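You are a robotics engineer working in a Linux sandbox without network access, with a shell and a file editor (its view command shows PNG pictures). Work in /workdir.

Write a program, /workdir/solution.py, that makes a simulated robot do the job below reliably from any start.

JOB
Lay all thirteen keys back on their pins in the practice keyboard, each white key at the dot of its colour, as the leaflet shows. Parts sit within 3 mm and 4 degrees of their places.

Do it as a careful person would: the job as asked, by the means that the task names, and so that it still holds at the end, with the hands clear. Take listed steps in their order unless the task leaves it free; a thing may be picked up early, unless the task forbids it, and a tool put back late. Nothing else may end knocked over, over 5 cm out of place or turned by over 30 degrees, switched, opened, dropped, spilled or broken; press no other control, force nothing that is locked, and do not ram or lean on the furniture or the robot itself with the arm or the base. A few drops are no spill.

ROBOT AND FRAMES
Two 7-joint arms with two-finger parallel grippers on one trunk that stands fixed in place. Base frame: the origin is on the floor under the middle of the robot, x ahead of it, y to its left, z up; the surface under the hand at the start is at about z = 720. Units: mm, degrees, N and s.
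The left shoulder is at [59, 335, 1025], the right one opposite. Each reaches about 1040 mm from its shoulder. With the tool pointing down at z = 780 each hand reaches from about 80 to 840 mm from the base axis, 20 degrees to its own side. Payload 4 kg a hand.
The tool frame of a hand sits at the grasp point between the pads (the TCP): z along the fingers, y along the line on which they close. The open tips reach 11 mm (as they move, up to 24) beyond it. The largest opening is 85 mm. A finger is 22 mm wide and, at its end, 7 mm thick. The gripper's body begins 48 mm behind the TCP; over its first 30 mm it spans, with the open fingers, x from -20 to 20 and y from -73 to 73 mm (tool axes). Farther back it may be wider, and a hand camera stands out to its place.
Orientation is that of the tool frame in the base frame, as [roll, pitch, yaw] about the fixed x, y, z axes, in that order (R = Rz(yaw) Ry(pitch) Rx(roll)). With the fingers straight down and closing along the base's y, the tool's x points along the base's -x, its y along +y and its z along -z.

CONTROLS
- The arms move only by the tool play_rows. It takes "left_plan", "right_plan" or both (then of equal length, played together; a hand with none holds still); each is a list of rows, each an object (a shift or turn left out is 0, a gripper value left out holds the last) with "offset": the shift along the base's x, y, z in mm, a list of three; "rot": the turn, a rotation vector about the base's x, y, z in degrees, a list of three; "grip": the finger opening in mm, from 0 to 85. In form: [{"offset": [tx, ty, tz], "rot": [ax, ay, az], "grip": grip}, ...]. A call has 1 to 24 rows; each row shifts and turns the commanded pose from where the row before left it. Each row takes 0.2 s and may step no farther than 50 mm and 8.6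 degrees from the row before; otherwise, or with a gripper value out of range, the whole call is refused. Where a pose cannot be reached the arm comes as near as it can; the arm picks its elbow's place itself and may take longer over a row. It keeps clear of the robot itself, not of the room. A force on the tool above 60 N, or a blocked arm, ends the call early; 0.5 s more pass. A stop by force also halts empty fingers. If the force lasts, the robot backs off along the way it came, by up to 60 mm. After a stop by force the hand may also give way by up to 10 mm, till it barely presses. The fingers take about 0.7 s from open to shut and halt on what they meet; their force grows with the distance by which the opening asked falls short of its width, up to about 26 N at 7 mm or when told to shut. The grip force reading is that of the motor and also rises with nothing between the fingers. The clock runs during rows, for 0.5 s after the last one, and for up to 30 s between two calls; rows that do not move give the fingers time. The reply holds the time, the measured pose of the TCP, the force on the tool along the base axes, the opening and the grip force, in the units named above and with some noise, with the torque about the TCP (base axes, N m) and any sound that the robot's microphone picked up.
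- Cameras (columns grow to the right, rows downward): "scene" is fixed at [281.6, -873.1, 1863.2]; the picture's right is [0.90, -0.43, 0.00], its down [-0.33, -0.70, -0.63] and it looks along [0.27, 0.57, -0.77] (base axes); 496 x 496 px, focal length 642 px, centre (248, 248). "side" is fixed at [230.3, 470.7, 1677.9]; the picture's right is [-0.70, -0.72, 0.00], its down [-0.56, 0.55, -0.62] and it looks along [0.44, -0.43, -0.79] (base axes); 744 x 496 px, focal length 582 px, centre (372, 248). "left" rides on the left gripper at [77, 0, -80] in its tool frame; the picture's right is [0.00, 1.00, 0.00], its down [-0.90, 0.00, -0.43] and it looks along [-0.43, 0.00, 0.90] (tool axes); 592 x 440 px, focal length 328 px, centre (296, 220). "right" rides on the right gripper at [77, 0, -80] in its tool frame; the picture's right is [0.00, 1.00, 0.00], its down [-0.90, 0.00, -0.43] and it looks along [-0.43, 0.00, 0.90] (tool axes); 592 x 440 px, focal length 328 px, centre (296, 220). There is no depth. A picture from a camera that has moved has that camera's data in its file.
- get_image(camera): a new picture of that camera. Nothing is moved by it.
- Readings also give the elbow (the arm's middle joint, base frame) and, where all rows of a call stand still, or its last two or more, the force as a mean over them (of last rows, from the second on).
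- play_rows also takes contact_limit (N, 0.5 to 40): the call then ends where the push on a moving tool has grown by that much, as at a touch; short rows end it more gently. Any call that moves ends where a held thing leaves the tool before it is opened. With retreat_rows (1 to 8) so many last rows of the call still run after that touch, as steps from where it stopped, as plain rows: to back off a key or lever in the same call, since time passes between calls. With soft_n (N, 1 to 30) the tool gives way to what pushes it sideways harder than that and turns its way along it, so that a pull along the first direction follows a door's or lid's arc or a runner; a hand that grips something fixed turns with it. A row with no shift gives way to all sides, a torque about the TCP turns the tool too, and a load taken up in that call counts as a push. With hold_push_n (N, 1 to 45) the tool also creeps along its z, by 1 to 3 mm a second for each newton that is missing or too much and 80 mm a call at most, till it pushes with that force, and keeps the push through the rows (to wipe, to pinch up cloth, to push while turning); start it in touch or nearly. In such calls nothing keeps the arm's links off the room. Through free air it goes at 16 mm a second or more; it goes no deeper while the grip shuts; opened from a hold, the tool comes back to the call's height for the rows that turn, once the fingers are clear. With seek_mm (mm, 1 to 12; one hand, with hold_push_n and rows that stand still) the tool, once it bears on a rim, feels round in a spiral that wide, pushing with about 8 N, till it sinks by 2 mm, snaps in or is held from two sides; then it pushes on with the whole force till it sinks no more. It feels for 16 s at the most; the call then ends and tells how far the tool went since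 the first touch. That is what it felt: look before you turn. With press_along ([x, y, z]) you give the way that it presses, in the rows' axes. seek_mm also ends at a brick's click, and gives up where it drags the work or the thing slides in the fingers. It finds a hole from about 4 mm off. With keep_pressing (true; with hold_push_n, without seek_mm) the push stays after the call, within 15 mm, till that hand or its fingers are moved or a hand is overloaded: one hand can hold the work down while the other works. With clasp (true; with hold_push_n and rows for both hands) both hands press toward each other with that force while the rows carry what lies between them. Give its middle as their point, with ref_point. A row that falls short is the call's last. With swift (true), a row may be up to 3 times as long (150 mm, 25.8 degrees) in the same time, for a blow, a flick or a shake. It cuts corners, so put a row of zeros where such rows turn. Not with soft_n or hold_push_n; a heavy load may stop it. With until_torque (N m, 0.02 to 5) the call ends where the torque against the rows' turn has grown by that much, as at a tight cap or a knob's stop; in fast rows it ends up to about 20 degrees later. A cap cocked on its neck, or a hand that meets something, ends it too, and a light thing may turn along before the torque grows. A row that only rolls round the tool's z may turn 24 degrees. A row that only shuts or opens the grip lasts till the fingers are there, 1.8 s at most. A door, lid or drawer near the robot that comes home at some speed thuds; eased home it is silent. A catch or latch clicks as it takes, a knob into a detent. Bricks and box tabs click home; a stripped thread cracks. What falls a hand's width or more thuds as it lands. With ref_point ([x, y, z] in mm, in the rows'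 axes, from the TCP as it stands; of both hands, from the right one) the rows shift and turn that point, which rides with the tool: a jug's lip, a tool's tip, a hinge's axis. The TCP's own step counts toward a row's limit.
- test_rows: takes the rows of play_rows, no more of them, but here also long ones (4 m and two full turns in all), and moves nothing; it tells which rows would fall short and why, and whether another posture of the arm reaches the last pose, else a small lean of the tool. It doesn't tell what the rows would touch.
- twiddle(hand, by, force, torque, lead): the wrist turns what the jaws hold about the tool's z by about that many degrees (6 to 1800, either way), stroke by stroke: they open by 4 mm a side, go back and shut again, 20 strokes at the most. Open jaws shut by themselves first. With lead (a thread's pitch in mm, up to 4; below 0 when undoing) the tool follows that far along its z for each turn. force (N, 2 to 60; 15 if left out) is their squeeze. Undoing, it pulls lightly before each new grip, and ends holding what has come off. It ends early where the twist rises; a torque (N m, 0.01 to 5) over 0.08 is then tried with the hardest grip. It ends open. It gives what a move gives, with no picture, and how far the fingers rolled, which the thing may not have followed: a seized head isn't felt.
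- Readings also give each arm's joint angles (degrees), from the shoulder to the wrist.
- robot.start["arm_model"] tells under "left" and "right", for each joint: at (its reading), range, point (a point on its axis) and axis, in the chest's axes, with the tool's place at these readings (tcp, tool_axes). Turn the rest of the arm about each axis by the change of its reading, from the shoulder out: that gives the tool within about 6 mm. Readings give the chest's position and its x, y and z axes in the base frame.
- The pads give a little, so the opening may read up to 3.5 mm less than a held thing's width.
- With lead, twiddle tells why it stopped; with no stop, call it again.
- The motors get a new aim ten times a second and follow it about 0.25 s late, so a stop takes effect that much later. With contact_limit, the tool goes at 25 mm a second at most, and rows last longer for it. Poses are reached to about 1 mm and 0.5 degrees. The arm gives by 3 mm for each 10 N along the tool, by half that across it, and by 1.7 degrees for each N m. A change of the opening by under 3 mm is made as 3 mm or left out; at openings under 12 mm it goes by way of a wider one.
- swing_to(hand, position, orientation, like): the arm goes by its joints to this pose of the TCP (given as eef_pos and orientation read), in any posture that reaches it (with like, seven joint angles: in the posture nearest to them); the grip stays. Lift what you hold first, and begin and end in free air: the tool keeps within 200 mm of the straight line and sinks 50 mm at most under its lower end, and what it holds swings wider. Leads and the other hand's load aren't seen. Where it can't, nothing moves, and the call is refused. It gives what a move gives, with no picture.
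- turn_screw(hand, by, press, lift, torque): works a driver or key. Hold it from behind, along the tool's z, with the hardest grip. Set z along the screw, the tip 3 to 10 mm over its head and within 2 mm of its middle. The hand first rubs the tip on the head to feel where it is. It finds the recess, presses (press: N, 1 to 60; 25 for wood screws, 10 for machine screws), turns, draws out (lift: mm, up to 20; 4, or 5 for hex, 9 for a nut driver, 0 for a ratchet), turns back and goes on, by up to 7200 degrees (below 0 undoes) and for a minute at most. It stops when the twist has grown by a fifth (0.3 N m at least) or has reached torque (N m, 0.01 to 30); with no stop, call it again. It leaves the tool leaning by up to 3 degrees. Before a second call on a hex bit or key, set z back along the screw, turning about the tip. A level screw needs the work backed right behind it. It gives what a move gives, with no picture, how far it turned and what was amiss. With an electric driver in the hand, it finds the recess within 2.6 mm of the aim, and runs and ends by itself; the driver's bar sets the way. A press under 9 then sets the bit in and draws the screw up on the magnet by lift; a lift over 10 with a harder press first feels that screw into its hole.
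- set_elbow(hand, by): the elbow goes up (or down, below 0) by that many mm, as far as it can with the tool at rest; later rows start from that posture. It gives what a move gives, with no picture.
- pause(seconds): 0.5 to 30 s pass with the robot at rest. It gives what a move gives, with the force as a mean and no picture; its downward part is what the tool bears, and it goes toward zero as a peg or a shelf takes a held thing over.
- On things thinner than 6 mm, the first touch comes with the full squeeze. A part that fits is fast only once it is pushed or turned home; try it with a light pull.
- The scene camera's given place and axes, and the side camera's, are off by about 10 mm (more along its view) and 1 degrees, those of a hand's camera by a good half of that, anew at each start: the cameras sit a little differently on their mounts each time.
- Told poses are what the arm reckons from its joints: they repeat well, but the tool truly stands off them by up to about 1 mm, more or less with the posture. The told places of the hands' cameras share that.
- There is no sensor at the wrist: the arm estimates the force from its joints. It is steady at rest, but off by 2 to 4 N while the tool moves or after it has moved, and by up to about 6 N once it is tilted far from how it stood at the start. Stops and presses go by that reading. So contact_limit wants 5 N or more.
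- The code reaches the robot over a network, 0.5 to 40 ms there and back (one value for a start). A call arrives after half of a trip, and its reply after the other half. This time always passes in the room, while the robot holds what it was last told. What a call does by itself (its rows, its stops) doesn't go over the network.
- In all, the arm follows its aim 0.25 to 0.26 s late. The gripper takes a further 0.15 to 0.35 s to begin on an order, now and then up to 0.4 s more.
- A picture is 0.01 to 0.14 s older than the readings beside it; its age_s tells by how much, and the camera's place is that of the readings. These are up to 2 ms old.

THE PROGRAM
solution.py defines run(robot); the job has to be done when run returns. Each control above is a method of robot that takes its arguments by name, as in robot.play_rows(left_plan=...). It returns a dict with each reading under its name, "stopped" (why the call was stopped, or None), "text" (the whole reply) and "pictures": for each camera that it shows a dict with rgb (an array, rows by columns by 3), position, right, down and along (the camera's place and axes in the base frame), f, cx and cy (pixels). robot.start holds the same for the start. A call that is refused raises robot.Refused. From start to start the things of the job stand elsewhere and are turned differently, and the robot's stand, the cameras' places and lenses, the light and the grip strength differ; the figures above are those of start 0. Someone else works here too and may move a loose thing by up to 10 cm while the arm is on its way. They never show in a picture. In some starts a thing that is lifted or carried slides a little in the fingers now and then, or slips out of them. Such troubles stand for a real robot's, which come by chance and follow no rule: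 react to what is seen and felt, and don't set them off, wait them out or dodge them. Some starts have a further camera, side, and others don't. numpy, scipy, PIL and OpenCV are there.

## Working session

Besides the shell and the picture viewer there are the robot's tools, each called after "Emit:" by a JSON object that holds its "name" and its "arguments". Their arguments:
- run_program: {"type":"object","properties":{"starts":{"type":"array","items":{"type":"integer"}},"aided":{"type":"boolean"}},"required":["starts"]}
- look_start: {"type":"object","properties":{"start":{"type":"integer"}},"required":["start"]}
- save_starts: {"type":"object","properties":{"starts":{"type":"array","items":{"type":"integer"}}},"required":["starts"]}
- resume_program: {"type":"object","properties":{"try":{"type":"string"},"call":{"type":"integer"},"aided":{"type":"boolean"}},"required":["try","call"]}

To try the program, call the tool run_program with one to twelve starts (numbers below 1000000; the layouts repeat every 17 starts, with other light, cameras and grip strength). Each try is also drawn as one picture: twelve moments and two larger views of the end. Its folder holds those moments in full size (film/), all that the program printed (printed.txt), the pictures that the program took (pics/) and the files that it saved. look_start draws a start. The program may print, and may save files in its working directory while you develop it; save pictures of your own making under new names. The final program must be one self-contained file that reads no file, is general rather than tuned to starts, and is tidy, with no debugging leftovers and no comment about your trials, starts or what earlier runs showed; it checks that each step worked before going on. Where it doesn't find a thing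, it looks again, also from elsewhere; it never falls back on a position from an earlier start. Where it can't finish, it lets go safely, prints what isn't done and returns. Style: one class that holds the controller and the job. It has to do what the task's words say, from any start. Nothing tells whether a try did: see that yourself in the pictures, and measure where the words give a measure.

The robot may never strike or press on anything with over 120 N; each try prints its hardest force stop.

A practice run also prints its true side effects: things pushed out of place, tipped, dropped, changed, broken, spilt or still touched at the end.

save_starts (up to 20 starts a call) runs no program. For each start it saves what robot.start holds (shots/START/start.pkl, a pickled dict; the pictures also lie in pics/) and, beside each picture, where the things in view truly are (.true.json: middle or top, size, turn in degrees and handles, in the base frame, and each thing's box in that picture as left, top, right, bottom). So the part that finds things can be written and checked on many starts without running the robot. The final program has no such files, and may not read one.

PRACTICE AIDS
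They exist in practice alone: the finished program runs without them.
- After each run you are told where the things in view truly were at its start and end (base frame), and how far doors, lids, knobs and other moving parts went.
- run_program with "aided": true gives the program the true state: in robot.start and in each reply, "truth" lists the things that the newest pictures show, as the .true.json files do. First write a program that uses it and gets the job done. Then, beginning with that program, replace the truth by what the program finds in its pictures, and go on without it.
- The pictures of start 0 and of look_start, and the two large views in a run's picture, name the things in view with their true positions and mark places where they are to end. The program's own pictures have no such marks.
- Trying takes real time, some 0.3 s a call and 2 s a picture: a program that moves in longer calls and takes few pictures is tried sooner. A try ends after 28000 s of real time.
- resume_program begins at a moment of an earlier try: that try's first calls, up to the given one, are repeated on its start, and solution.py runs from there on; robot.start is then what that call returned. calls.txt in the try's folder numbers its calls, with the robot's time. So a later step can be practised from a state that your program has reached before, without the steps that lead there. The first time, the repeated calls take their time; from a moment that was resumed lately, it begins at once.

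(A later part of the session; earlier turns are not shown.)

```bash
cd /workdir && cat src/a_model.py
```

```text
"""Lays the thirteen keys on their pins in the practice keyboard, in the leaflet's order.

Poses are 4 x 4 matrices; units are mm and degrees. The frame's own axes have their origin on the
table under its middle, x towards the back rail and y to the left. A key's own axes have their
origin at the lower mouth of its balance hole, x towards its tail and z up.
"""
from functools import cache, partial
from itertools import product
from types import SimpleNamespace as Record

import cv2
import numpy as np
from scipy import ndimage, optimize, spatial
from scipy.spatial.transform import Rotation

# ---------------------------------------------------------------- the keyboard

NOTES = ["low C", "C#", "D", "D#", "E", "F", "F#", "G", "G#", "A", "A#", "B", "high C"]
BLACK = "black"
KINDS = [BLACK if "#" in note else note for note in NOTES]
WHITES = [kind for kind in KINDS if kind != BLACK]
DOT_COLOURS = [(215, 30, 35), (240, 140, 40), (235, 220, 60), (60, 175, 70),
               (100, 205, 230), (40, 65, 190), (150, 65, 190), (215, 30, 35)]
DOT_Y = [82.25 - 23.5 * i for i in range(8)]
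PIN_Y = ([94 - 14.1 * (i + 0.5) for i in range(5)]
         + [23.5 - 94 / 7 * (i + 0.5) for i in range(7)] + [-82.25])
PIN_X = [46.5 if kind == BLACK else 25.5 for kind in KINDS]
GUIDE_X = 122.5                      # the row of guide pins on the back rail
RAIL_TOP, SEAT_TOP, GUIDE_TOP, PIN_TOP = 25.0, 26.0, 56.0, 60.0
LEVER_TOP, IVORY_TOP, BUTTON_TOP, EBONY_TOP = 18.0, 20.0, 28.0, 31.0

# Colour differences (inside less outside) by which edges are told.
LIGHT, DARK, ANY = (1, 1, 1), (-1, -1, -1), (0, 0, 0)
IVORY, GREYER, BROWNER = (-0.2, 0.2, 1), (-1, -0.2, 0.7), (1, -0.2, -1)
REDDER, GREENER = (0.55, -0.85, 0.1), (-1, 1, 0)

# ---------------------------------------------------------------- the robot

HANDS = ("left", "right")
TABLE = 720.0
FINGER_TIP = 23.5                    # beyond the TCP, with the jaws nearly shut
FINGER_HALF = 11.0


def pose(x=0.0, y=0.0, z=0.0, yaw=0.0, pitch=0.0, roll=0.0):
    matrix = np.eye(4)
    matrix[:3, :3] = Rotation.from_euler("xyz", [roll, pitch, yaw], degrees=True).as_matrix()
    matrix[:3, 3] = x, y, z
    return matrix


def turned_at(point, angles):
    """Poses at one point, one for each row of roll, pitch and yaw."""
    poses = np.tile(pose(*point), (len(angles), 1, 1))
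    poses[:, :3, :3] = Rotation.from_euler("xyz", angles, degrees=True).as_matrix()
    return poses


def angles_of(matrix):
    """A pose's roll, pitch and yaw."""
    return Rotation.from_matrix(matrix[:3, :3]).as_euler("xyz", degrees=True)


def nudged(matrix, steps):
    """The pose shifted by step[:3] and turned by the rotation vector step[3:], in its own axes.

    Many steps give many poses.
    """
    steps = np.asarray(steps, float)
    change = np.tile(np.eye(4), (*steps.shape[:-1], 1, 1))
    change[..., :3, :3] = Rotation.from_rotvec(steps[..., 3:], degrees=True).as_matrix()
    change[..., :3, 3] = steps[..., :3]
    return matrix @ change


def step_between(first, second):
    """The step that nudges the first pose to the second."""
    change = inverse(first) @ second
    return np.r_[change[:3, 3], Rotation.from_matrix(change[:3, :3]).as_rotvec(degrees=True)]


def inverse(matrix):
    return np.linalg.inv(matrix)


def carried(matrix, points):
    """The points as one pose, or each of many poses, places them."""
    shift = matrix[:3, 3] if matrix.ndim == 2 else matrix[:, None, :3, 3]
    return np.asarray(points, float) @ np.swapaxes(matrix[..., :3, :3], -1, -2) + shift


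def at_height(matrix, z):
    matrix = matrix.copy()
    matrix[2, 3] = z
    return matrix


def raised(matrix, by):
    return at_height(matrix, matrix[2, 3] + by)


def bearing(vector):
    return np.degrees(np.arctan2(vector[1], vector[0]))


def wrapped(angle):
    return (angle + 180) % 360 - 180


def unit(vectors):
    vectors = np.asarray(vectors, float)
    return vectors / (np.linalg.norm(vectors, axis=-1, keepdims=True) + 1e-9)


def lattice(*axes):
    return np.stack(np.meshgrid(*axes, indexing="ij"), -1).reshape(-1, len(axes)).astype(float)


def span(half, step):
    count = int(round(half / step))
    return np.arange(-count, count + 1) * step


# ---------------------------------------------------------------- shapes
# A shape has boxes (which hide things and stand in the way) and samples of its edges. A sample
# is a point, the way into the face it bounds, the colour difference across it, and whether it
# counts only where the edge is an outline against what lies behind.

def box(x0, x1, y0, y1, z0, z1):
    return np.array([[x0, y0, z0], [x1, y1, z1]], float)


def rectangle(x0, x1, y0, y1, z, contrast, sides="fblr", gap=6.0, outline=False):
    """Samples on the front, back, left and right edges of a level rectangle."""
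    edges = {"f": ((x0, y0), (x0, y1), (1, 0)), "b": ((x1, y0), (x1, y1), (-1, 0)),
             "l": ((x0, y1), (x1, y1), (0, -1)), "r": ((x0, y0), (x1, y0), (0, 1))}
    samples = []
    for side in sides:
        start, end, inward = np.array(edges[side], float)
        count = max(3, int(np.linalg.norm(end - start) / gap))
        for share in np.arange(1, count + 1) / (count + 1):
            samples.append([*(start + share * (end - start)), z, *inward, 0, *unit(contrast), outline])
    return samples


def circle(x, y, z, radius, contrast, count=8):
    angles = np.arange(count) * 2 * np.pi / count
    return [[x + radius * c, y + radius * s, z, -c, -s, 0, *unit(contrast), False]
            for c, s in zip(np.cos(angles), np.sin(angles))]


def slot(x, y, z, half=2.4):
    return rectangle(x - 2.1 - half, x + 2.1 + half, y - half, y + half, z, DARK, gap=1.8)


def box_tops(boxes, gap):
    """Points on the tops of the boxes, at most gap apart."""
    return np.vstack([lattice(*(np.linspace(low[i], high[i], int((high[i] - low[i]) / gap) + 2) for i in (0, 1)),
                              [high[2]]) for low, high in boxes])


def make_shape(boxes, samples, **more):
    samples = np.array(samples, float).reshape(-1, 10)
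    return Record(boxes=np.array(boxes), footprint=box_tops(boxes, 8) * (1, 1, 0), tops=box_tops(boxes, 1.5),
                  points=samples[:, :3], inward=samples[:, 3:6], contrast=samples[:, 6:9],
                  outline=samples[:, 9] > 0, facing=np.tile((0.0, 0.0, 1.0), (len(samples), 1)), **more)


def changed(record, **fields):
    return Record(**{**vars(record), **fields})


def some_edges(shape, which):
    """The same shape with only some of its edge samples."""
    fields = ("points", "inward", "facing", "contrast", "outline")
    return changed(shape, **{name: vars(shape)[name][which] for name in fields})


@cache
def key_shape(kind, quarter):
    """A key that has rolled so many quarter turns, with its lever centred on y = 0 and resting on z = 0.

    Its marks are the dark spots on its upper face, the one near the tail first. Its grips are the parts
    with parallel sides, and wood and finish are points on its bare lever and on its ebony or ivory.
    """
    place, black = KINDS.index(kind), kind == BLACK
    guide = GUIDE_X - PIN_X[place]
    tail = guide + 14
    half = 6.0 if black else 11.15 if kind == "high C" else 6.45 if place < 5 else 6.1
    head_y = 0.0 if black else DOT_Y[WHITES.index(kind)] - PIN_Y[place]
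    width, height = (LEVER_TOP, 2 * half) if quarter % 2 else (2 * half, LEVER_TOP)
    roll = pose(z=height / 2, roll=90 * quarter) @ pose(z=-LEVER_TOP / 2)

    def part(*bounds):
        return np.sort(carried(roll, box(*bounds)), axis=0)

    def face(bounds, contrast, sides, outline=False, gap=6.0):
        (x0, y0, _), (x1, y1, z) = bounds
        return rectangle(x0, x1, y0, y1, z, contrast, sides, gap, outline)

    def patch(bounds):
        (x0, y0, _), (x1, y1, z) = bounds
        return lattice(np.arange(x0 + 6, x1 - 4, 6), (y0 + y1) / 2 + np.array([-1.5, 1.5]), [z])

    button = part(-9, 9, -5.5, 5.5, LEVER_TOP, BUTTON_TOP)
    samples = face(part(12, tail, -half, half, 0, LEVER_TOP), LIGHT, "blr")
    if black:
        front, neck, contrast = -110.0, -32.0, DARK
        finish = part(-104, neck, -4.6, 4.6, LEVER_TOP, EBONY_TOP)
        head = part(front, neck, -half, half, 0, EBONY_TOP if quarter % 2 else LEVER_TOP)
    else:
        front, neck, contrast = -139.0, -91.0, IVORY
        finish = part(neck, -11, -half, half, LEVER_TOP, IVORY_TOP)
        head = part(front, neck, head_y - 11.15, head_y + 11.15, 0, IVORY_TOP)
    if quarter == 0:
        marks = [(guide, 0, height), (0, 0, BUTTON_TOP)]
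        samples += slot(*marks[0]) + slot(*marks[1]) + face(finish, contrast, "fblr" if black else "blr", black)
        if not black:
            samples += face(head, IVORY, "flr", True)
            samples += circle(-119, head_y, IVORY_TOP, 7.6, np.subtract(DOT_COLOURS[WHITES.index(kind)], 235))
    else:
        samples += face(head, contrast, "flr", True) + face(head, contrast, "b", head[1, 2] > height + 2)
        samples += face(part(neck, -12, -half, half, 0, LEVER_TOP if quarter == 2 or black else IVORY_TOP), LIGHT, "lr")
        if quarter == 2:
            marks = [(guide, 0, height), (0, 0, height)]
            samples += slot(*marks[0], 3.6) + slot(*marks[1], 3.6)
        else:
            marks = [(tail - 33, 0, height)]
            samples += circle(*marks[0], 5.2, GREYER, 12) + face(button, BROWNER, "fblr", gap=3)
            samples += [] if black else face(finish, IVORY, "lr")
    lever = part(neck, tail, -half, half, 0, LEVER_TOP)
    grips = [lever, head]
    if quarter % 2:
        grips = [part(10, tail, -half, half, 0, LEVER_TOP), head, part(neck, -11, -half, half, 0, IVORY_TOP)]
    return make_shape([lever, head, finish, button], samples, grips=grips,
                      kind=kind, quarter=quarter, width=width, height=height, front=front, tail=tail,
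                      guide=guide, head_y=head_y, marks=np.array(marks), roll=roll,
                      wood=patch(part(10, tail - 40, -half, half, 0, LEVER_TOP)), finish=patch(finish))


def all_round_shape(kind, quarter):
    """The same key as seen from any side: the marks on its four long faces, and their edges as outlines."""
    faces = [key_shape(kind, (quarter + turn) % 4) for turn in range(4)]
    turns = [faces[0].roll @ inverse(face.roll) for face in faces]
    shape = changed(faces[0], contrast=np.vstack([face.contrast for face in faces]))
    for name in ("points", "marks"):
        vars(shape)[name] = np.vstack([carried(turn, vars(face)[name]) for turn, face in zip(turns, faces)])
    for name in ("inward", "facing"):
        vars(shape)[name] = np.vstack([vars(face)[name] @ turn[:3, :3].T for turn, face in zip(turns, faces)])
    shape.outline = np.concatenate([face.outline for face in faces]) | np.all(shape.contrast == unit(LIGHT), axis=1)
    lever, head = shape.boxes[:2]
    shape.wood = lattice(range(14, 50, 3), *lever.mean(0)[1:, None])
    shape.finish = lattice(np.arange(head[0, 0] + 4, head[1, 0] - 3, 3), *head.mean(0)[1:, None])
    return shape


KEYS = {kind: key_shape(kind, 0) for kind in KINDS}
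FALLEN = {(kind, quarter): all_round_shape(kind, quarter) for kind in KEYS for quarter in range(4)}


def seat(place):
    """A key's pose on its pins, in the frame's axes."""
    return pose(PIN_X[place], PIN_Y[place], SEAT_TOP)


@cache
def frame_shape(seated):
    """The frame with the keys of the given places on their pins."""
    boxes = [box(-144, 144, 96, 110, 0, 29.4), box(-144, 144, -110, -96, 0, 29.4),
             box(-144, -117, -96, 96, 0, 24), box(-107, -44, -96, 96, 0, 17),
             box(19, 54, -96, 96, 0, RAIL_TOP), box(109, 135.5, -96, 96, 0, RAIL_TOP)]
    samples = rectangle(19, 54, -94, 94, RAIL_TOP, REDDER, "fb")
    samples += rectangle(109, 135.5, -94, 94, RAIL_TOP, REDDER, "f")
    samples += rectangle(-107, -43.8, -94, 94, 17, GREENER, "b")
    samples += rectangle(-144, 144, 96, 109.8, 29.4, REDDER, "fbl", outline=True)
    samples += rectangle(-144, 144, -109.8, -96, 29.4, REDDER, "fbr", outline=True)
    for y, colour in zip(DOT_Y, DOT_COLOURS):
        samples += circle(-130, y, 24.3, 7.9, np.subtract(colour, (150, 90, 55)), 12)
    for place, (x, y) in enumerate(zip(PIN_X, PIN_Y)):
        if place in seated:
            boxes += list(KEYS[KINDS[place]].boxes + (x, y, SEAT_TOP))
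            samples += slot(x, y, SEAT_TOP + BUTTON_TOP) + slot(GUIDE_X, y, SEAT_TOP + LEVER_TOP)
        for pin_x, top in ((x, PIN_TOP), (GUIDE_X, GUIDE_TOP)):
            boxes.append(box(pin_x - 1.8, pin_x + 1.8, y - 1.8, y + 1.8, RAIL_TOP, top))
            if place not in seated:
                samples += circle(pin_x, y, top + 0.3, 1.0, IVORY, 4)
    return make_shape(boxes, samples)


def gripper_shape(opening, margin):
    """What of the gripper its own camera sees, in the tool's axes."""
    tip, inner = FINGER_TIP - 13 * (opening / 85) ** 3 + margin, opening / 2 - margin / 3
    side = np.array([box(-11 - margin, 11 + margin, inner, inner + 8 + margin, tip - 40, tip),
                     box(-11 - margin, 11 + margin, inner + 7, inner + 20 + margin, tip - 40, tip - 5),
                     box(-15 - margin, 15 + margin, inner, 78, -80, tip - 40)])
    return make_shape([*side, *np.sort(side * (1, -1, 1), axis=1)], [])


def thing(shape, where, tilt=0.0):
    """A shape at a pose. A key that leans on something may be rolled out of that pose by its tilt."""
    return Record(shape=shape, pose=where, tilt=tilt)


def held_shape(shape, pinch):
    """A key in the fingers, with its origin where they pinch it.

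    Anything may show behind it and through its slots, so any colour step counts as an edge.
    """
    (x0, y0, z0), (x1, y1, z1) = shape.boxes[-1]
    shape = key_shape(shape.kind, shape.quarter)
    samples = np.vstack([np.c_[shape.points, shape.inward, np.zeros((len(shape.points), 4))],
                         rectangle(x0, x1, y0, y1, z1, ANY, gap=2.5), rectangle(x0, x1, y0, y1, z0, ANY, "fb", 2.5)])
    samples[:, :3] -= pinch
    return make_shape(shape.boxes - pinch, samples)


def middle(item):
    return carried(item.pose, (item.shape.boxes[:, 0].min(0) + item.shape.boxes[:, 1].max(0)) / 2)


def spine(key):
    return carried(key.pose, lattice(np.arange(key.shape.front, key.shape.tail, 5), [0], [key.shape.height / 2]))


def corners(item):
    return carried(item.pose, np.vstack([lattice(*bounds.T) for bounds in item.shape.boxes]))


def gap_between(first, second):
    """About how far apart two things are as seen from above."""
    return spatial.distance.cdist(*(carried(item.pose, item.shape.footprint)[:, :2] for item in (first, second))).min()


def put_on_table(shape, where):
    """The pose raised or lowered until the shape just touches the table."""
    return raised(where, TABLE - corners(thing(shape, where))[:, 2].min())


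def at_rest(shape, where):
    """The level pose, tipped along its length until the shape lies on the table as low as it can."""
    return min((put_on_table(shape, where @ pose(pitch=pitch)) for pitch in span(6, 0.2)),
               key=lambda tipped: middle(thing(shape, tipped))[2])


def levelled(where):
    return pose(*where[:3, 3], bearing(where[:2, 0]))


def rolled(key, angle):
    """The key's pose after a roll about the middle of its lever."""
    return key.pose @ pose(z=key.shape.height / 2, roll=angle) @ pose(z=-key.shape.height / 2)


def as_seen(key):
    return thing(key.shape, rolled(key, key.tilt))


def underside_top(key):
    return carried(key.pose, key.shape.footprint)[:, 2].max()


def lies_flat(key):
    """Whether the key lies on the bare table, as against leaning or lying on something."""
    key = as_seen(key)
    pitch, roll = np.degrees(np.abs(key.pose[2, :2]))
    return pitch < (3.5, 3.5, 7, 3.5)[key.shape.quarter] and roll < 8 and corners(key)[:, 2].min() < TABLE + 4


def squared(key):
    """The key as upright fingers would turn it. One that lies flat is rid of the errors of sight instead."""
    roll, pitch, _ = angles_of(key.pose)
    turns = round(roll / 90)
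    shape, tilt = FALLEN[key.shape.kind, (key.shape.quarter + turns) % 4], roll - 90 * turns
    key = thing(shape, rolled(key, -tilt) @ key.shape.roll @ inverse(shape.roll), tilt)
    if not lies_flat(key):
        return key
    if shape.quarter == 0:
        shape, pitch = KEYS[shape.kind], 0
    return thing(shape, put_on_table(shape, levelled(key.pose) @ pose(pitch=pitch)))
```

```bash
cd /workdir && cat src/b_vision.py
```

```text
# ---------------------------------------------------------------- pictures

def camera_pose(picture):
    u, _, v = np.linalg.svd(np.array([picture[axis] for axis in ("right", "down", "along")]).T)
    matrix = np.eye(4)
    matrix[:3, :3], matrix[:3, 3] = u @ v, picture["position"]
    return matrix


def make_view(picture, camera, cover=()):
    """A picture with its camera's pose, its colour gradients, and the things that cover parts of it."""
    rgb = np.asarray(picture["rgb"], np.float32)
    smooth = cv2.GaussianBlur(rgb, (0, 0), 0.8)
    gain = 150 / (cv2.GaussianBlur(rgb.mean(2), (0, 0), 4) + 40)[..., None]
    return Record(rgb=smooth, camera=camera, cover=list(cover), f=picture["f"],
                  centre=np.array([picture["cx"], picture["cy"]]) - 0.5,
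                  du=np.gradient(smooth, axis=1) * gain, dv=np.gradient(smooth, axis=0) * gain)


def project(view, points, where=np.eye(4)):
    """The pixels of points that are given in the axes of one pose, or of each of many."""
    local = carried(inverse(view.camera) @ where, points)
    return local[..., :2] / np.maximum(local[..., 2:], 1.0) * view.f + view.centre


def to_level(view, points, z):
    """Where the lines of sight through the points meet the level z."""
    eye = view.camera[:3, 3]
    return eye + (points - eye) * (z - eye[2]) / (points[..., 2:] - eye[2])


def read(image, pixels):
    """The image's values at the pixels, an array of any shape with (column, row) last."""
    if not pixels.size:
        return np.zeros((*pixels.shape[:-1], 3))
    grid = np.asarray(pixels, np.float32).reshape(-1, pixels.shape[-2], 2)
    return cv2.remap(image, grid, None, cv2.INTER_LINEAR).reshape(*pixels.shape[:-1], -1)


def in_sight(view, points, things=()):
    """Which points lie in the picture and behind none of the things."""
    pixels = project(view, points)
    clear = np.all((pixels > 4) & (pixels < np.array(view.rgb.shape[1::-1]) - 5), axis=-1)
    for other in (*view.cover, *things):
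        into = inverse(other.pose)
        eye, ends = carried(into, view.camera[:3, 3]), carried(into, points[clear])
        rays = ends - eye + 1e-6
        cuts = (other.shape.boxes[None] - eye) / rays[:, None, None]
        enter, leave = cuts.min(2).max(2), cuts.max(2).min(2)
        short = 1 - 1 / np.linalg.norm(rays, axis=1, keepdims=True)
        clear[clear] = ~np.any((enter < leave) & (enter < short) & (leave > 0), axis=1)
    return clear


def edges_in_sight(view, item, others=()):
    """The item's edge samples that the view should show."""
    shape = item.shape
    eye = carried(inverse(item.pose), view.camera[:3, 3])
    backed = np.sum((eye - shape.points) * shape.inward, axis=1) < -3
    slant = np.sum(unit(eye - shape.points) * shape.facing, axis=1)
    shown = np.where(shape.outline, ~backed & (slant > 0), slant > 0.25)
    outside = carried(item.pose, shape.points - 0.7 * shape.inward + 0.3 * shape.facing)
    return some_edges(shape, shown & in_sight(view, outside, (item, *others)))


def edge_pixels(view, edges, where):
    """The samples' pixels, and their inward normals in the picture."""
    pixels = project(view, edges.points, where)
    along = project(view, edges.points + np.cross(edges.inward, edges.facing), where) - pixels
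    return pixels, unit(along[..., ::-1] * (1, -1))


def edge_strength(view, edges, pixels, normals):
    """The expected colour step at pixels[..., sample], in grey levels per pixel."""
    slopes = [read(slope, pixels) for slope in (view.du, view.dv)]
    if not edges.contrast.any():
        return np.linalg.norm(slopes[0] * normals[..., :1] + slopes[1] * normals[..., 1:], axis=-1) - 1.5
    across, down = (np.einsum("...ij,ij->...i", slope, edges.contrast) for slope in slopes)
    return across * normals[..., 0] + down * normals[..., 1]


def agreement(view, edges, poses):
    """For each pose, from about 0 where the picture has no such edges to 1 where it has them all."""
    sums = [np.clip(edge_strength(view, edges, *edge_pixels(view, edges, part)) / 6, -1, 1).sum(1)
            for part in np.array_split(poses, len(poses) // 500 + 1)]
    return np.concatenate(sums) / max(len(edges.points), 1)


def best_of(views, item, poses, others=(), costs=0):
    """The item at that one of the poses, all near its own, at which its edges agree best with the views."""
    scores = sum(agreement(view, edges_in_sight(view, item, others), poses) for view in views)
    return thing(item.shape, poses[np.argmax(scores - costs)])


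def level_poses(where, shift, turn, gap=1.0):
    return nudged(where, lattice(span(shift, gap), span(shift, gap), [0], [0], [0], span(turn, gap / 2)))


def match_edges(view, item, reach, others=()):
    """Seeks each edge sample across its edge, within reach pixels."""
    edges = edges_in_sight(view, item, others)
    pixels, edges.normals = edge_pixels(view, edges, item.pose)
    offsets = span(reach, 0.5)
    strength = edge_strength(view, edges, pixels + offsets[:, None, None] * edges.normals, edges.normals).T
    peak = np.argmax(strength * np.exp(-0.5 * (offsets / reach) ** 2), axis=1).clip(2, len(offsets) - 3)
    before, top, after = (strength[np.arange(len(peak)), peak + k] for k in (-2, 0, 2))
    crest = (top > 1.5) & (top >= before) & (top >= after)
    offset = offsets[peak] + 0.5 * (after - before) / np.maximum(2 * top - before - after, 1e-6)
    edges.found = pixels + np.where(crest, offset, 0)[:, None] * edges.normals
    edges.weight = np.sqrt(np.clip(top / 10, 0, 1)) * crest
    return edges


def misses(sights, where):
    """How far, in pixels, the edges of a thing at one pose or many lie off those found in each view."""
    return np.concatenate([np.sum((project(view, edges.points, where) - edges.found) * edges.normals, axis=-1)
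                           for view, edges in sights], axis=-1)


def fit(views, item, spread, others=()):
    """Fits the item's pose to the views. The spread tells how far each of its six steps may be off.

    The result has the views' mean score, and the count and share of the samples in sight.
    """
    step, stiffness = np.zeros(6), np.diag(np.asarray(spread, float) ** -2)
    for reach, softness in ((4, 1.5), (3, 1.0), (2.5, 0.6), (2.5, 0.5)):
        now = thing(item.shape, nudged(item.pose, step))
        sights = [(view, match_edges(view, now, reach, others)) for view in views]
        weight = np.concatenate([edges.weight for _, edges in sights])
        rates = (misses(sights, nudged(item.pose, step + 0.01 * np.eye(6))) - misses(sights, now.pose)) / 0.01
        for _ in range(3):
            miss = misses(sights, nudged(item.pose, step))
            weighted = rates * (weight / 0.7) ** 2 / (1 + (miss / softness) ** 2)
            step -= np.linalg.solve(weighted @ rates.T + stiffness, weighted @ miss + stiffness @ step)
    result = thing(item.shape, nudged(item.pose, step))
    sights = [(view, edges_in_sight(view, result, others)) for view in views]
    result.count = np.mean([len(edges.points) for _, edges in sights])
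    result.share = result.count / len(item.shape.points)
    scores = [agreement(view, edges, result.pose[None])[0] for view, edges in sights if len(edges.points) >= 15]
    result.score = np.mean(scores) if scores else 0.0
    return result


ON_TABLE = (8, 8, 0.01, 0.01, 0.01, 4)


def plan_view(view, z, centre, half, gap):
    """The picture laid on the level z round a point: its colours, where they are valid, and the points."""
    xs, ys = centre[0] + span(half, gap), centre[1] + span(half, gap)
    points = lattice(xs, ys, [z]).reshape(len(xs), len(ys), 3)
    coarse = in_sight(view, points[::4, ::4].reshape(-1, 3)).reshape(points[::4, ::4].shape[:2])
    valid = ndimage.binary_erosion(coarse).repeat(4, 0).repeat(4, 1)[:len(xs), :len(ys)]
    return read(view.rgb, project(view, points)), valid, points


def colour_at(view, item, points):
    """The middle colour at those of the item's points that are in sight, if most of them are."""
    points = carried(item.pose, points)
    clear = in_sight(view, points)
    return np.median(read(view.rgb, project(view, points[clear])), axis=0) + 1 if clear.mean() > 0.5 else None


def hue(colour):
    return bearing((2 * colour[0] - colour[1] - colour[2], 3 ** 0.5 * (colour[1] - colour[2])))


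def is_finish(kind, wood, finish):
    """Whether the first colours are of wood, and the second as black or as white beside them as the kind's."""
    wooden = (wood[..., 2] < 0.93 * wood[..., 1]) & (wood[..., 1] > 0.7 * wood[..., 0])
    light = finish.mean(-1) / wood.mean(-1)
    if kind == BLACK:
        return wooden & (light < 0.5)
    return wooden & (light > 0.8) & (finish[..., 2] / finish[..., 0] > 1.12 * wood[..., 2] / wood[..., 0])


def finish_matches(view, key):
    wood, finish = colour_at(view, key, key.shape.wood), colour_at(view, key, key.shape.finish)
    return wood is not None and finish is not None and is_finish(key.shape.kind, wood, finish)


def dot_error(view, key):
    """By how many degrees the hue of a white key's dot differs from its kind's; endless if unseen."""
    if key.shape.kind == BLACK:
        return 0.0
    disc = lattice(span(6, 1.5), span(6, 1.5), [0])
    key = thing(key.shape, key.pose @ key.shape.roll)
    dot = carried(key.pose, disc[np.linalg.norm(disc, axis=1) < 6.5] + (-119, key.shape.head_y, IVORY_TOP))
    dot = dot[in_sight(view, dot)]
    ivory = colour_at(view, key, lattice([-104, -99], key.shape.head_y + span(6, 3), [IVORY_TOP]))
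    if len(dot) < 30 or ivory is None or unit(view.camera[:3, 3] - dot[0]) @ key.pose[:3, 2] < 0.4:
        return np.inf
    colour = read(view.rgb, project(view, dot)).mean(0) / ivory
    return abs(wrapped(hue(colour) - hue(DOT_COLOURS[WHITES.index(key.shape.kind)])))


def dark_spots(view, z):
    """Small dark spots, such as the keys' slots and lead weights, as points on the level z."""
    eye, along = view.camera[:3, 3], view.camera[:3, 2]
    rgb, valid, points = plan_view(view, z, to_level(view, eye + along, z), min(eye[2] - z + 60, 420), 1.0)
    light = np.log(rgb.mean(2) + 15)
    pit = cv2.GaussianBlur(cv2.morphologyEx(light, cv2.MORPH_BLACKHAT, np.ones((11, 11))), (0, 0), 2.0)
    peaks = (pit == ndimage.maximum_filter(pit, 9)) & (pit > 0.2) & valid
    return points[peaks][np.argsort(-pit[peaks])[:250]]


def find_upright_keys(view, others=()):
    """The keys that stand on the table with both slots, and a white key's dot, in the view."""
    spots = dark_spots(view, TABLE + 23)
    buttons, guides = to_level(view, spots, TABLE + BUTTON_TOP), to_level(view, spots, TABLE + LEVER_TOP)
    lines = (guides[None] - buttons[:, None])[..., :2]
    found = []
    for kinds in ([BLACK], WHITES):
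        shape = KEYS[kinds[0]]
        for i, j in np.argwhere(np.abs(np.linalg.norm(lines, axis=2) - shape.guide) < 4):
            where = pose(*buttons[i, :2], TABLE, bearing(lines[i, j]))
            if not finish_matches(view, thing(shape, where)):
                continue
            for kind in kinds:
                error = dot_error(view, thing(KEYS[kind], where))
                if error < 28:
                    key = fit([view], thing(KEYS[kind], where), ON_TABLE, others)
                    key.merit = key.score + key.share / 5 - error / 150
                    if key.score > 0.75 and key.share > 0.4:
                        found.append(key)
    return distinct(found)


def spottiness(view):
    """An image of how much each pixel is a small dark or grey spot with wood on all sides."""
    red, green, blue = np.moveaxis(view.rgb, -1, 0)
    wood = np.maximum(np.minimum(red, green) - 0.7 * blue, 0) / (cv2.GaussianBlur(green, (0, 0), 10) + 80)
    walls = []
    for angle in np.arange(8) * np.pi / 4:
        end = round(9 + 9 * np.cos(angle)), round(9 + 9 * np.sin(angle))
        walls.append(cv2.dilate(wood, cv2.line(np.zeros((19, 19), np.uint8), (9, 9), end, 1)))
    return np.sqrt(cv2.GaussianBlur(np.min(walls, axis=0) - wood, (0, 0), 2))


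def stray_marks(views, centre, known):
    """Points round the centre at which the views agree on a spot that no known key explains, the clearest first."""
    axes = centre[0] + span(240, 2), centre[1] + span(240, 2), np.arange(TABLE, TABLE + 96, 4)
    points = lattice(*axes)
    votes = np.sort([read(spottiness(view), project(view, points).reshape(len(axes[0]), -1, 2)) for view in views], 0)
    votes = votes[:-1].sum(0).reshape([len(axis) for axis in axes])
    peaks = ((votes == ndimage.maximum_filter(votes, (5, 5, 9))) & (votes > 0.2)).ravel() & (points[:, 2] > TABLE + 6)
    marks = points[peaks][np.argsort(-votes.ravel()[peaks])]
    for key in known:
        own = carried(as_seen(key).pose, FALLEN[key.shape.kind, key.shape.quarter].marks)
        marks = marks[spatial.distance.cdist(marks / (1, 1, 2), own / (1, 1, 2)).min(1) > 6]
    return marks


def headings_from(views, mark, kind):
    """The headings in which wood, and then ebony or ivory, run from a mark as they would along a key."""
    headings = np.arange(360)
    reach = np.r_[np.linspace(14, 46, 8), np.linspace(*((114, 158) if kind == BLACK else (188, 208)), 8)]
    points = carried(turned_at(mark, lattice([0], span(10, 10), headings)), lattice(-reach, [0], [0]))
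    colours = np.array([read(view.rgb, project(view, points)) for view in views]) + 1
    votes = is_finish(kind, np.median(colours[:, :, :8], axis=2), np.median(colours[:, :, 8:], axis=2)).sum(0)
    return headings[votes.reshape(-1, 360).max(0) >= 2]


def rough_keys(views, marks, kind):
    """The likeliest ways for a key to lie with the slot or the weight near its tail at one of the marks."""
    found = []
    for mark in marks:
        headings = headings_from(views, mark, kind)
        for sector, quarter, roll in product(set(headings // 30), range(4), span(30, 30)):
            shape = FALLEN[kind, quarter]
            turns = lattice([roll], span(10, 10), headings[headings // 30 == sector])
            poses = turned_at(mark, turns) @ pose(*-shape.marks[0])
            edges = edges_in_sight(views[0], thing(some_edges(shape, slice(None, None, 2)), poses[len(poses) // 2]))
            scores = agreement(views[0], edges, poses) * min(len(edges.points) / 40, 1)
            found.append((scores.max(), thing(shape, poses[scores.argmax()])))
    return [key for _, key in sorted(found, key=lambda pair: -pair[0])[:16]]


def swung_to_fit(views, key):
    """The key, turned about the mark near its tail until it agrees best with the views."""
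    mark = key.shape.marks[0]
    for turns in (lattice([0], span(14, 2), span(1.5, 0.5)), lattice(span(24, 8), span(2, 1), span(0.5, 0.5))):
        key = best_of(views, key, turned_at(carried(key.pose, mark), angles_of(key.pose) + turns) @ pose(*-mark))
    return key


def fit_fallen_key(views, key, others):
    """A key's fit to several views. Its merit also weighs how much was seen, its colours and its height."""
    key = fit(views, key, (3, 3, 3, 10, 2, 2), others)
    wrong_dot = 28 < min(dot_error(view, key) for view in views) < np.inf
    sunk = max(TABLE - 2 - corners(key)[:, 2].min(), 0)
    key.merit = key.score * min(key.count / 70, 1) - 0.15 * wrong_dot - 0.03 * sunk
    key.merit *= any(finish_matches(view, key) for view in views)
    return key


def find_fallen_key(views, centre, kinds, known, others):
    """The likeliest new key round the centre, in any posture, or None. The kinds are all white, or black."""
    found = [fit_fallen_key(views, swung_to_fit(views, key), others)
             for key in rough_keys(views, stray_marks(views, centre, known)[:30], kinds[0])]
    found = [key for key in found if not any(coincide(key, other) for other in known)]
    readings = [fit_fallen_key(views, thing(FALLEN[kind, (key.shape.quarter + flip) % 4], key.pose), others)
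                for key, kind, flip in product(sorted(found, key=lambda key: -key.merit)[:2], kinds, (0, 2))]
    return max(readings, key=lambda key: key.merit, default=None)


def coincide(key, other):
    return np.sum(spatial.distance.cdist(spine(key), spine(other)).min(1) < 8) >= 8


def distinct(keys):
    """The best of those sightings that cannot be of different keys."""
    kept = []
    for key in sorted(keys, key=lambda key: -key.merit):
        if not any(coincide(key, other) or key.shape.kind == other.shape.kind != BLACK
                   and key.shape.quarter == other.shape.quarter == 0 for other in kept):
            kept.append(key)
    return kept


def find_frame(view, around, half, gap, seated=()):
    """A rough pose of the frame from its felts, its brown wood and its keys' tops, and how well they match."""
    rgb, valid, points = plan_view(view, TABLE + 22, around, half + 200, gap)
    red, green, blue = np.moveaxis(np.log(rgb + 12), -1, 0)
    maps = [np.clip((np.minimum(green - red, green - blue + 0.2) + 0.1) / 0.25, 0, 1),
            np.clip((red - green - 0.35) / 0.4, 0, 1),
            np.clip((red - green - 0.2) / 0.2, 0, 1),
            np.clip((blue - red + 0.4) / 0.2, 0, 1)]
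    maps = [(values * valid).astype(np.float32) for values in maps]
    steps = span(200, gap)
    offsets = lattice(steps, steps, [0]).reshape(len(steps), len(steps), 3)
    free = PIN_Y[max(seated)] - 9 if seated else 96
    best = (-1, None)
    for yaw in np.arange(0, 360, 0.75 * gap):
        x, y, _ = np.moveaxis(carried(pose(yaw=-yaw), offsets), -1, 0)
        bare = (y > -96) & (y < free)
        lawn, rails = (x > -107) & (x < -44), ((x > 19) & (x < 54)) | ((x > 109) & (x < 135))
        wood = (np.abs(x) < 144) & (np.abs(y) < 110) & ((np.abs(y) > 96) | (x < -117) | (bare & ~lawn))
        tops = (y > free) & (y < 96) & (x > -114) & (x < 14)
        near = (np.abs(x) < 160) & (np.abs(y) < 126)
        masks = [2.0 * (bare & lawn), 2.0 * (bare & rails), 1.0 * wood, 1.0 * tops]
        against = [0.5 * (near & ~lawn), 0.5 * (near & ~rails), 1.0 * (near & ~wood),
                   len(seated) / 20 * (near & ~tops & ~lawn)]
        scores = sum(cv2.filter2D(values, -1, mask - other, borderType=cv2.BORDER_CONSTANT)
                     for values, mask, other in zip(maps, masks, against)) / np.sum(masks)
        peak = np.unravel_index(scores.argmax(), scores.shape)
        if scores[peak] > best[0]:
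            best = (scores[peak], pose(*points[peak][:2], TABLE, yaw))
    return best
```

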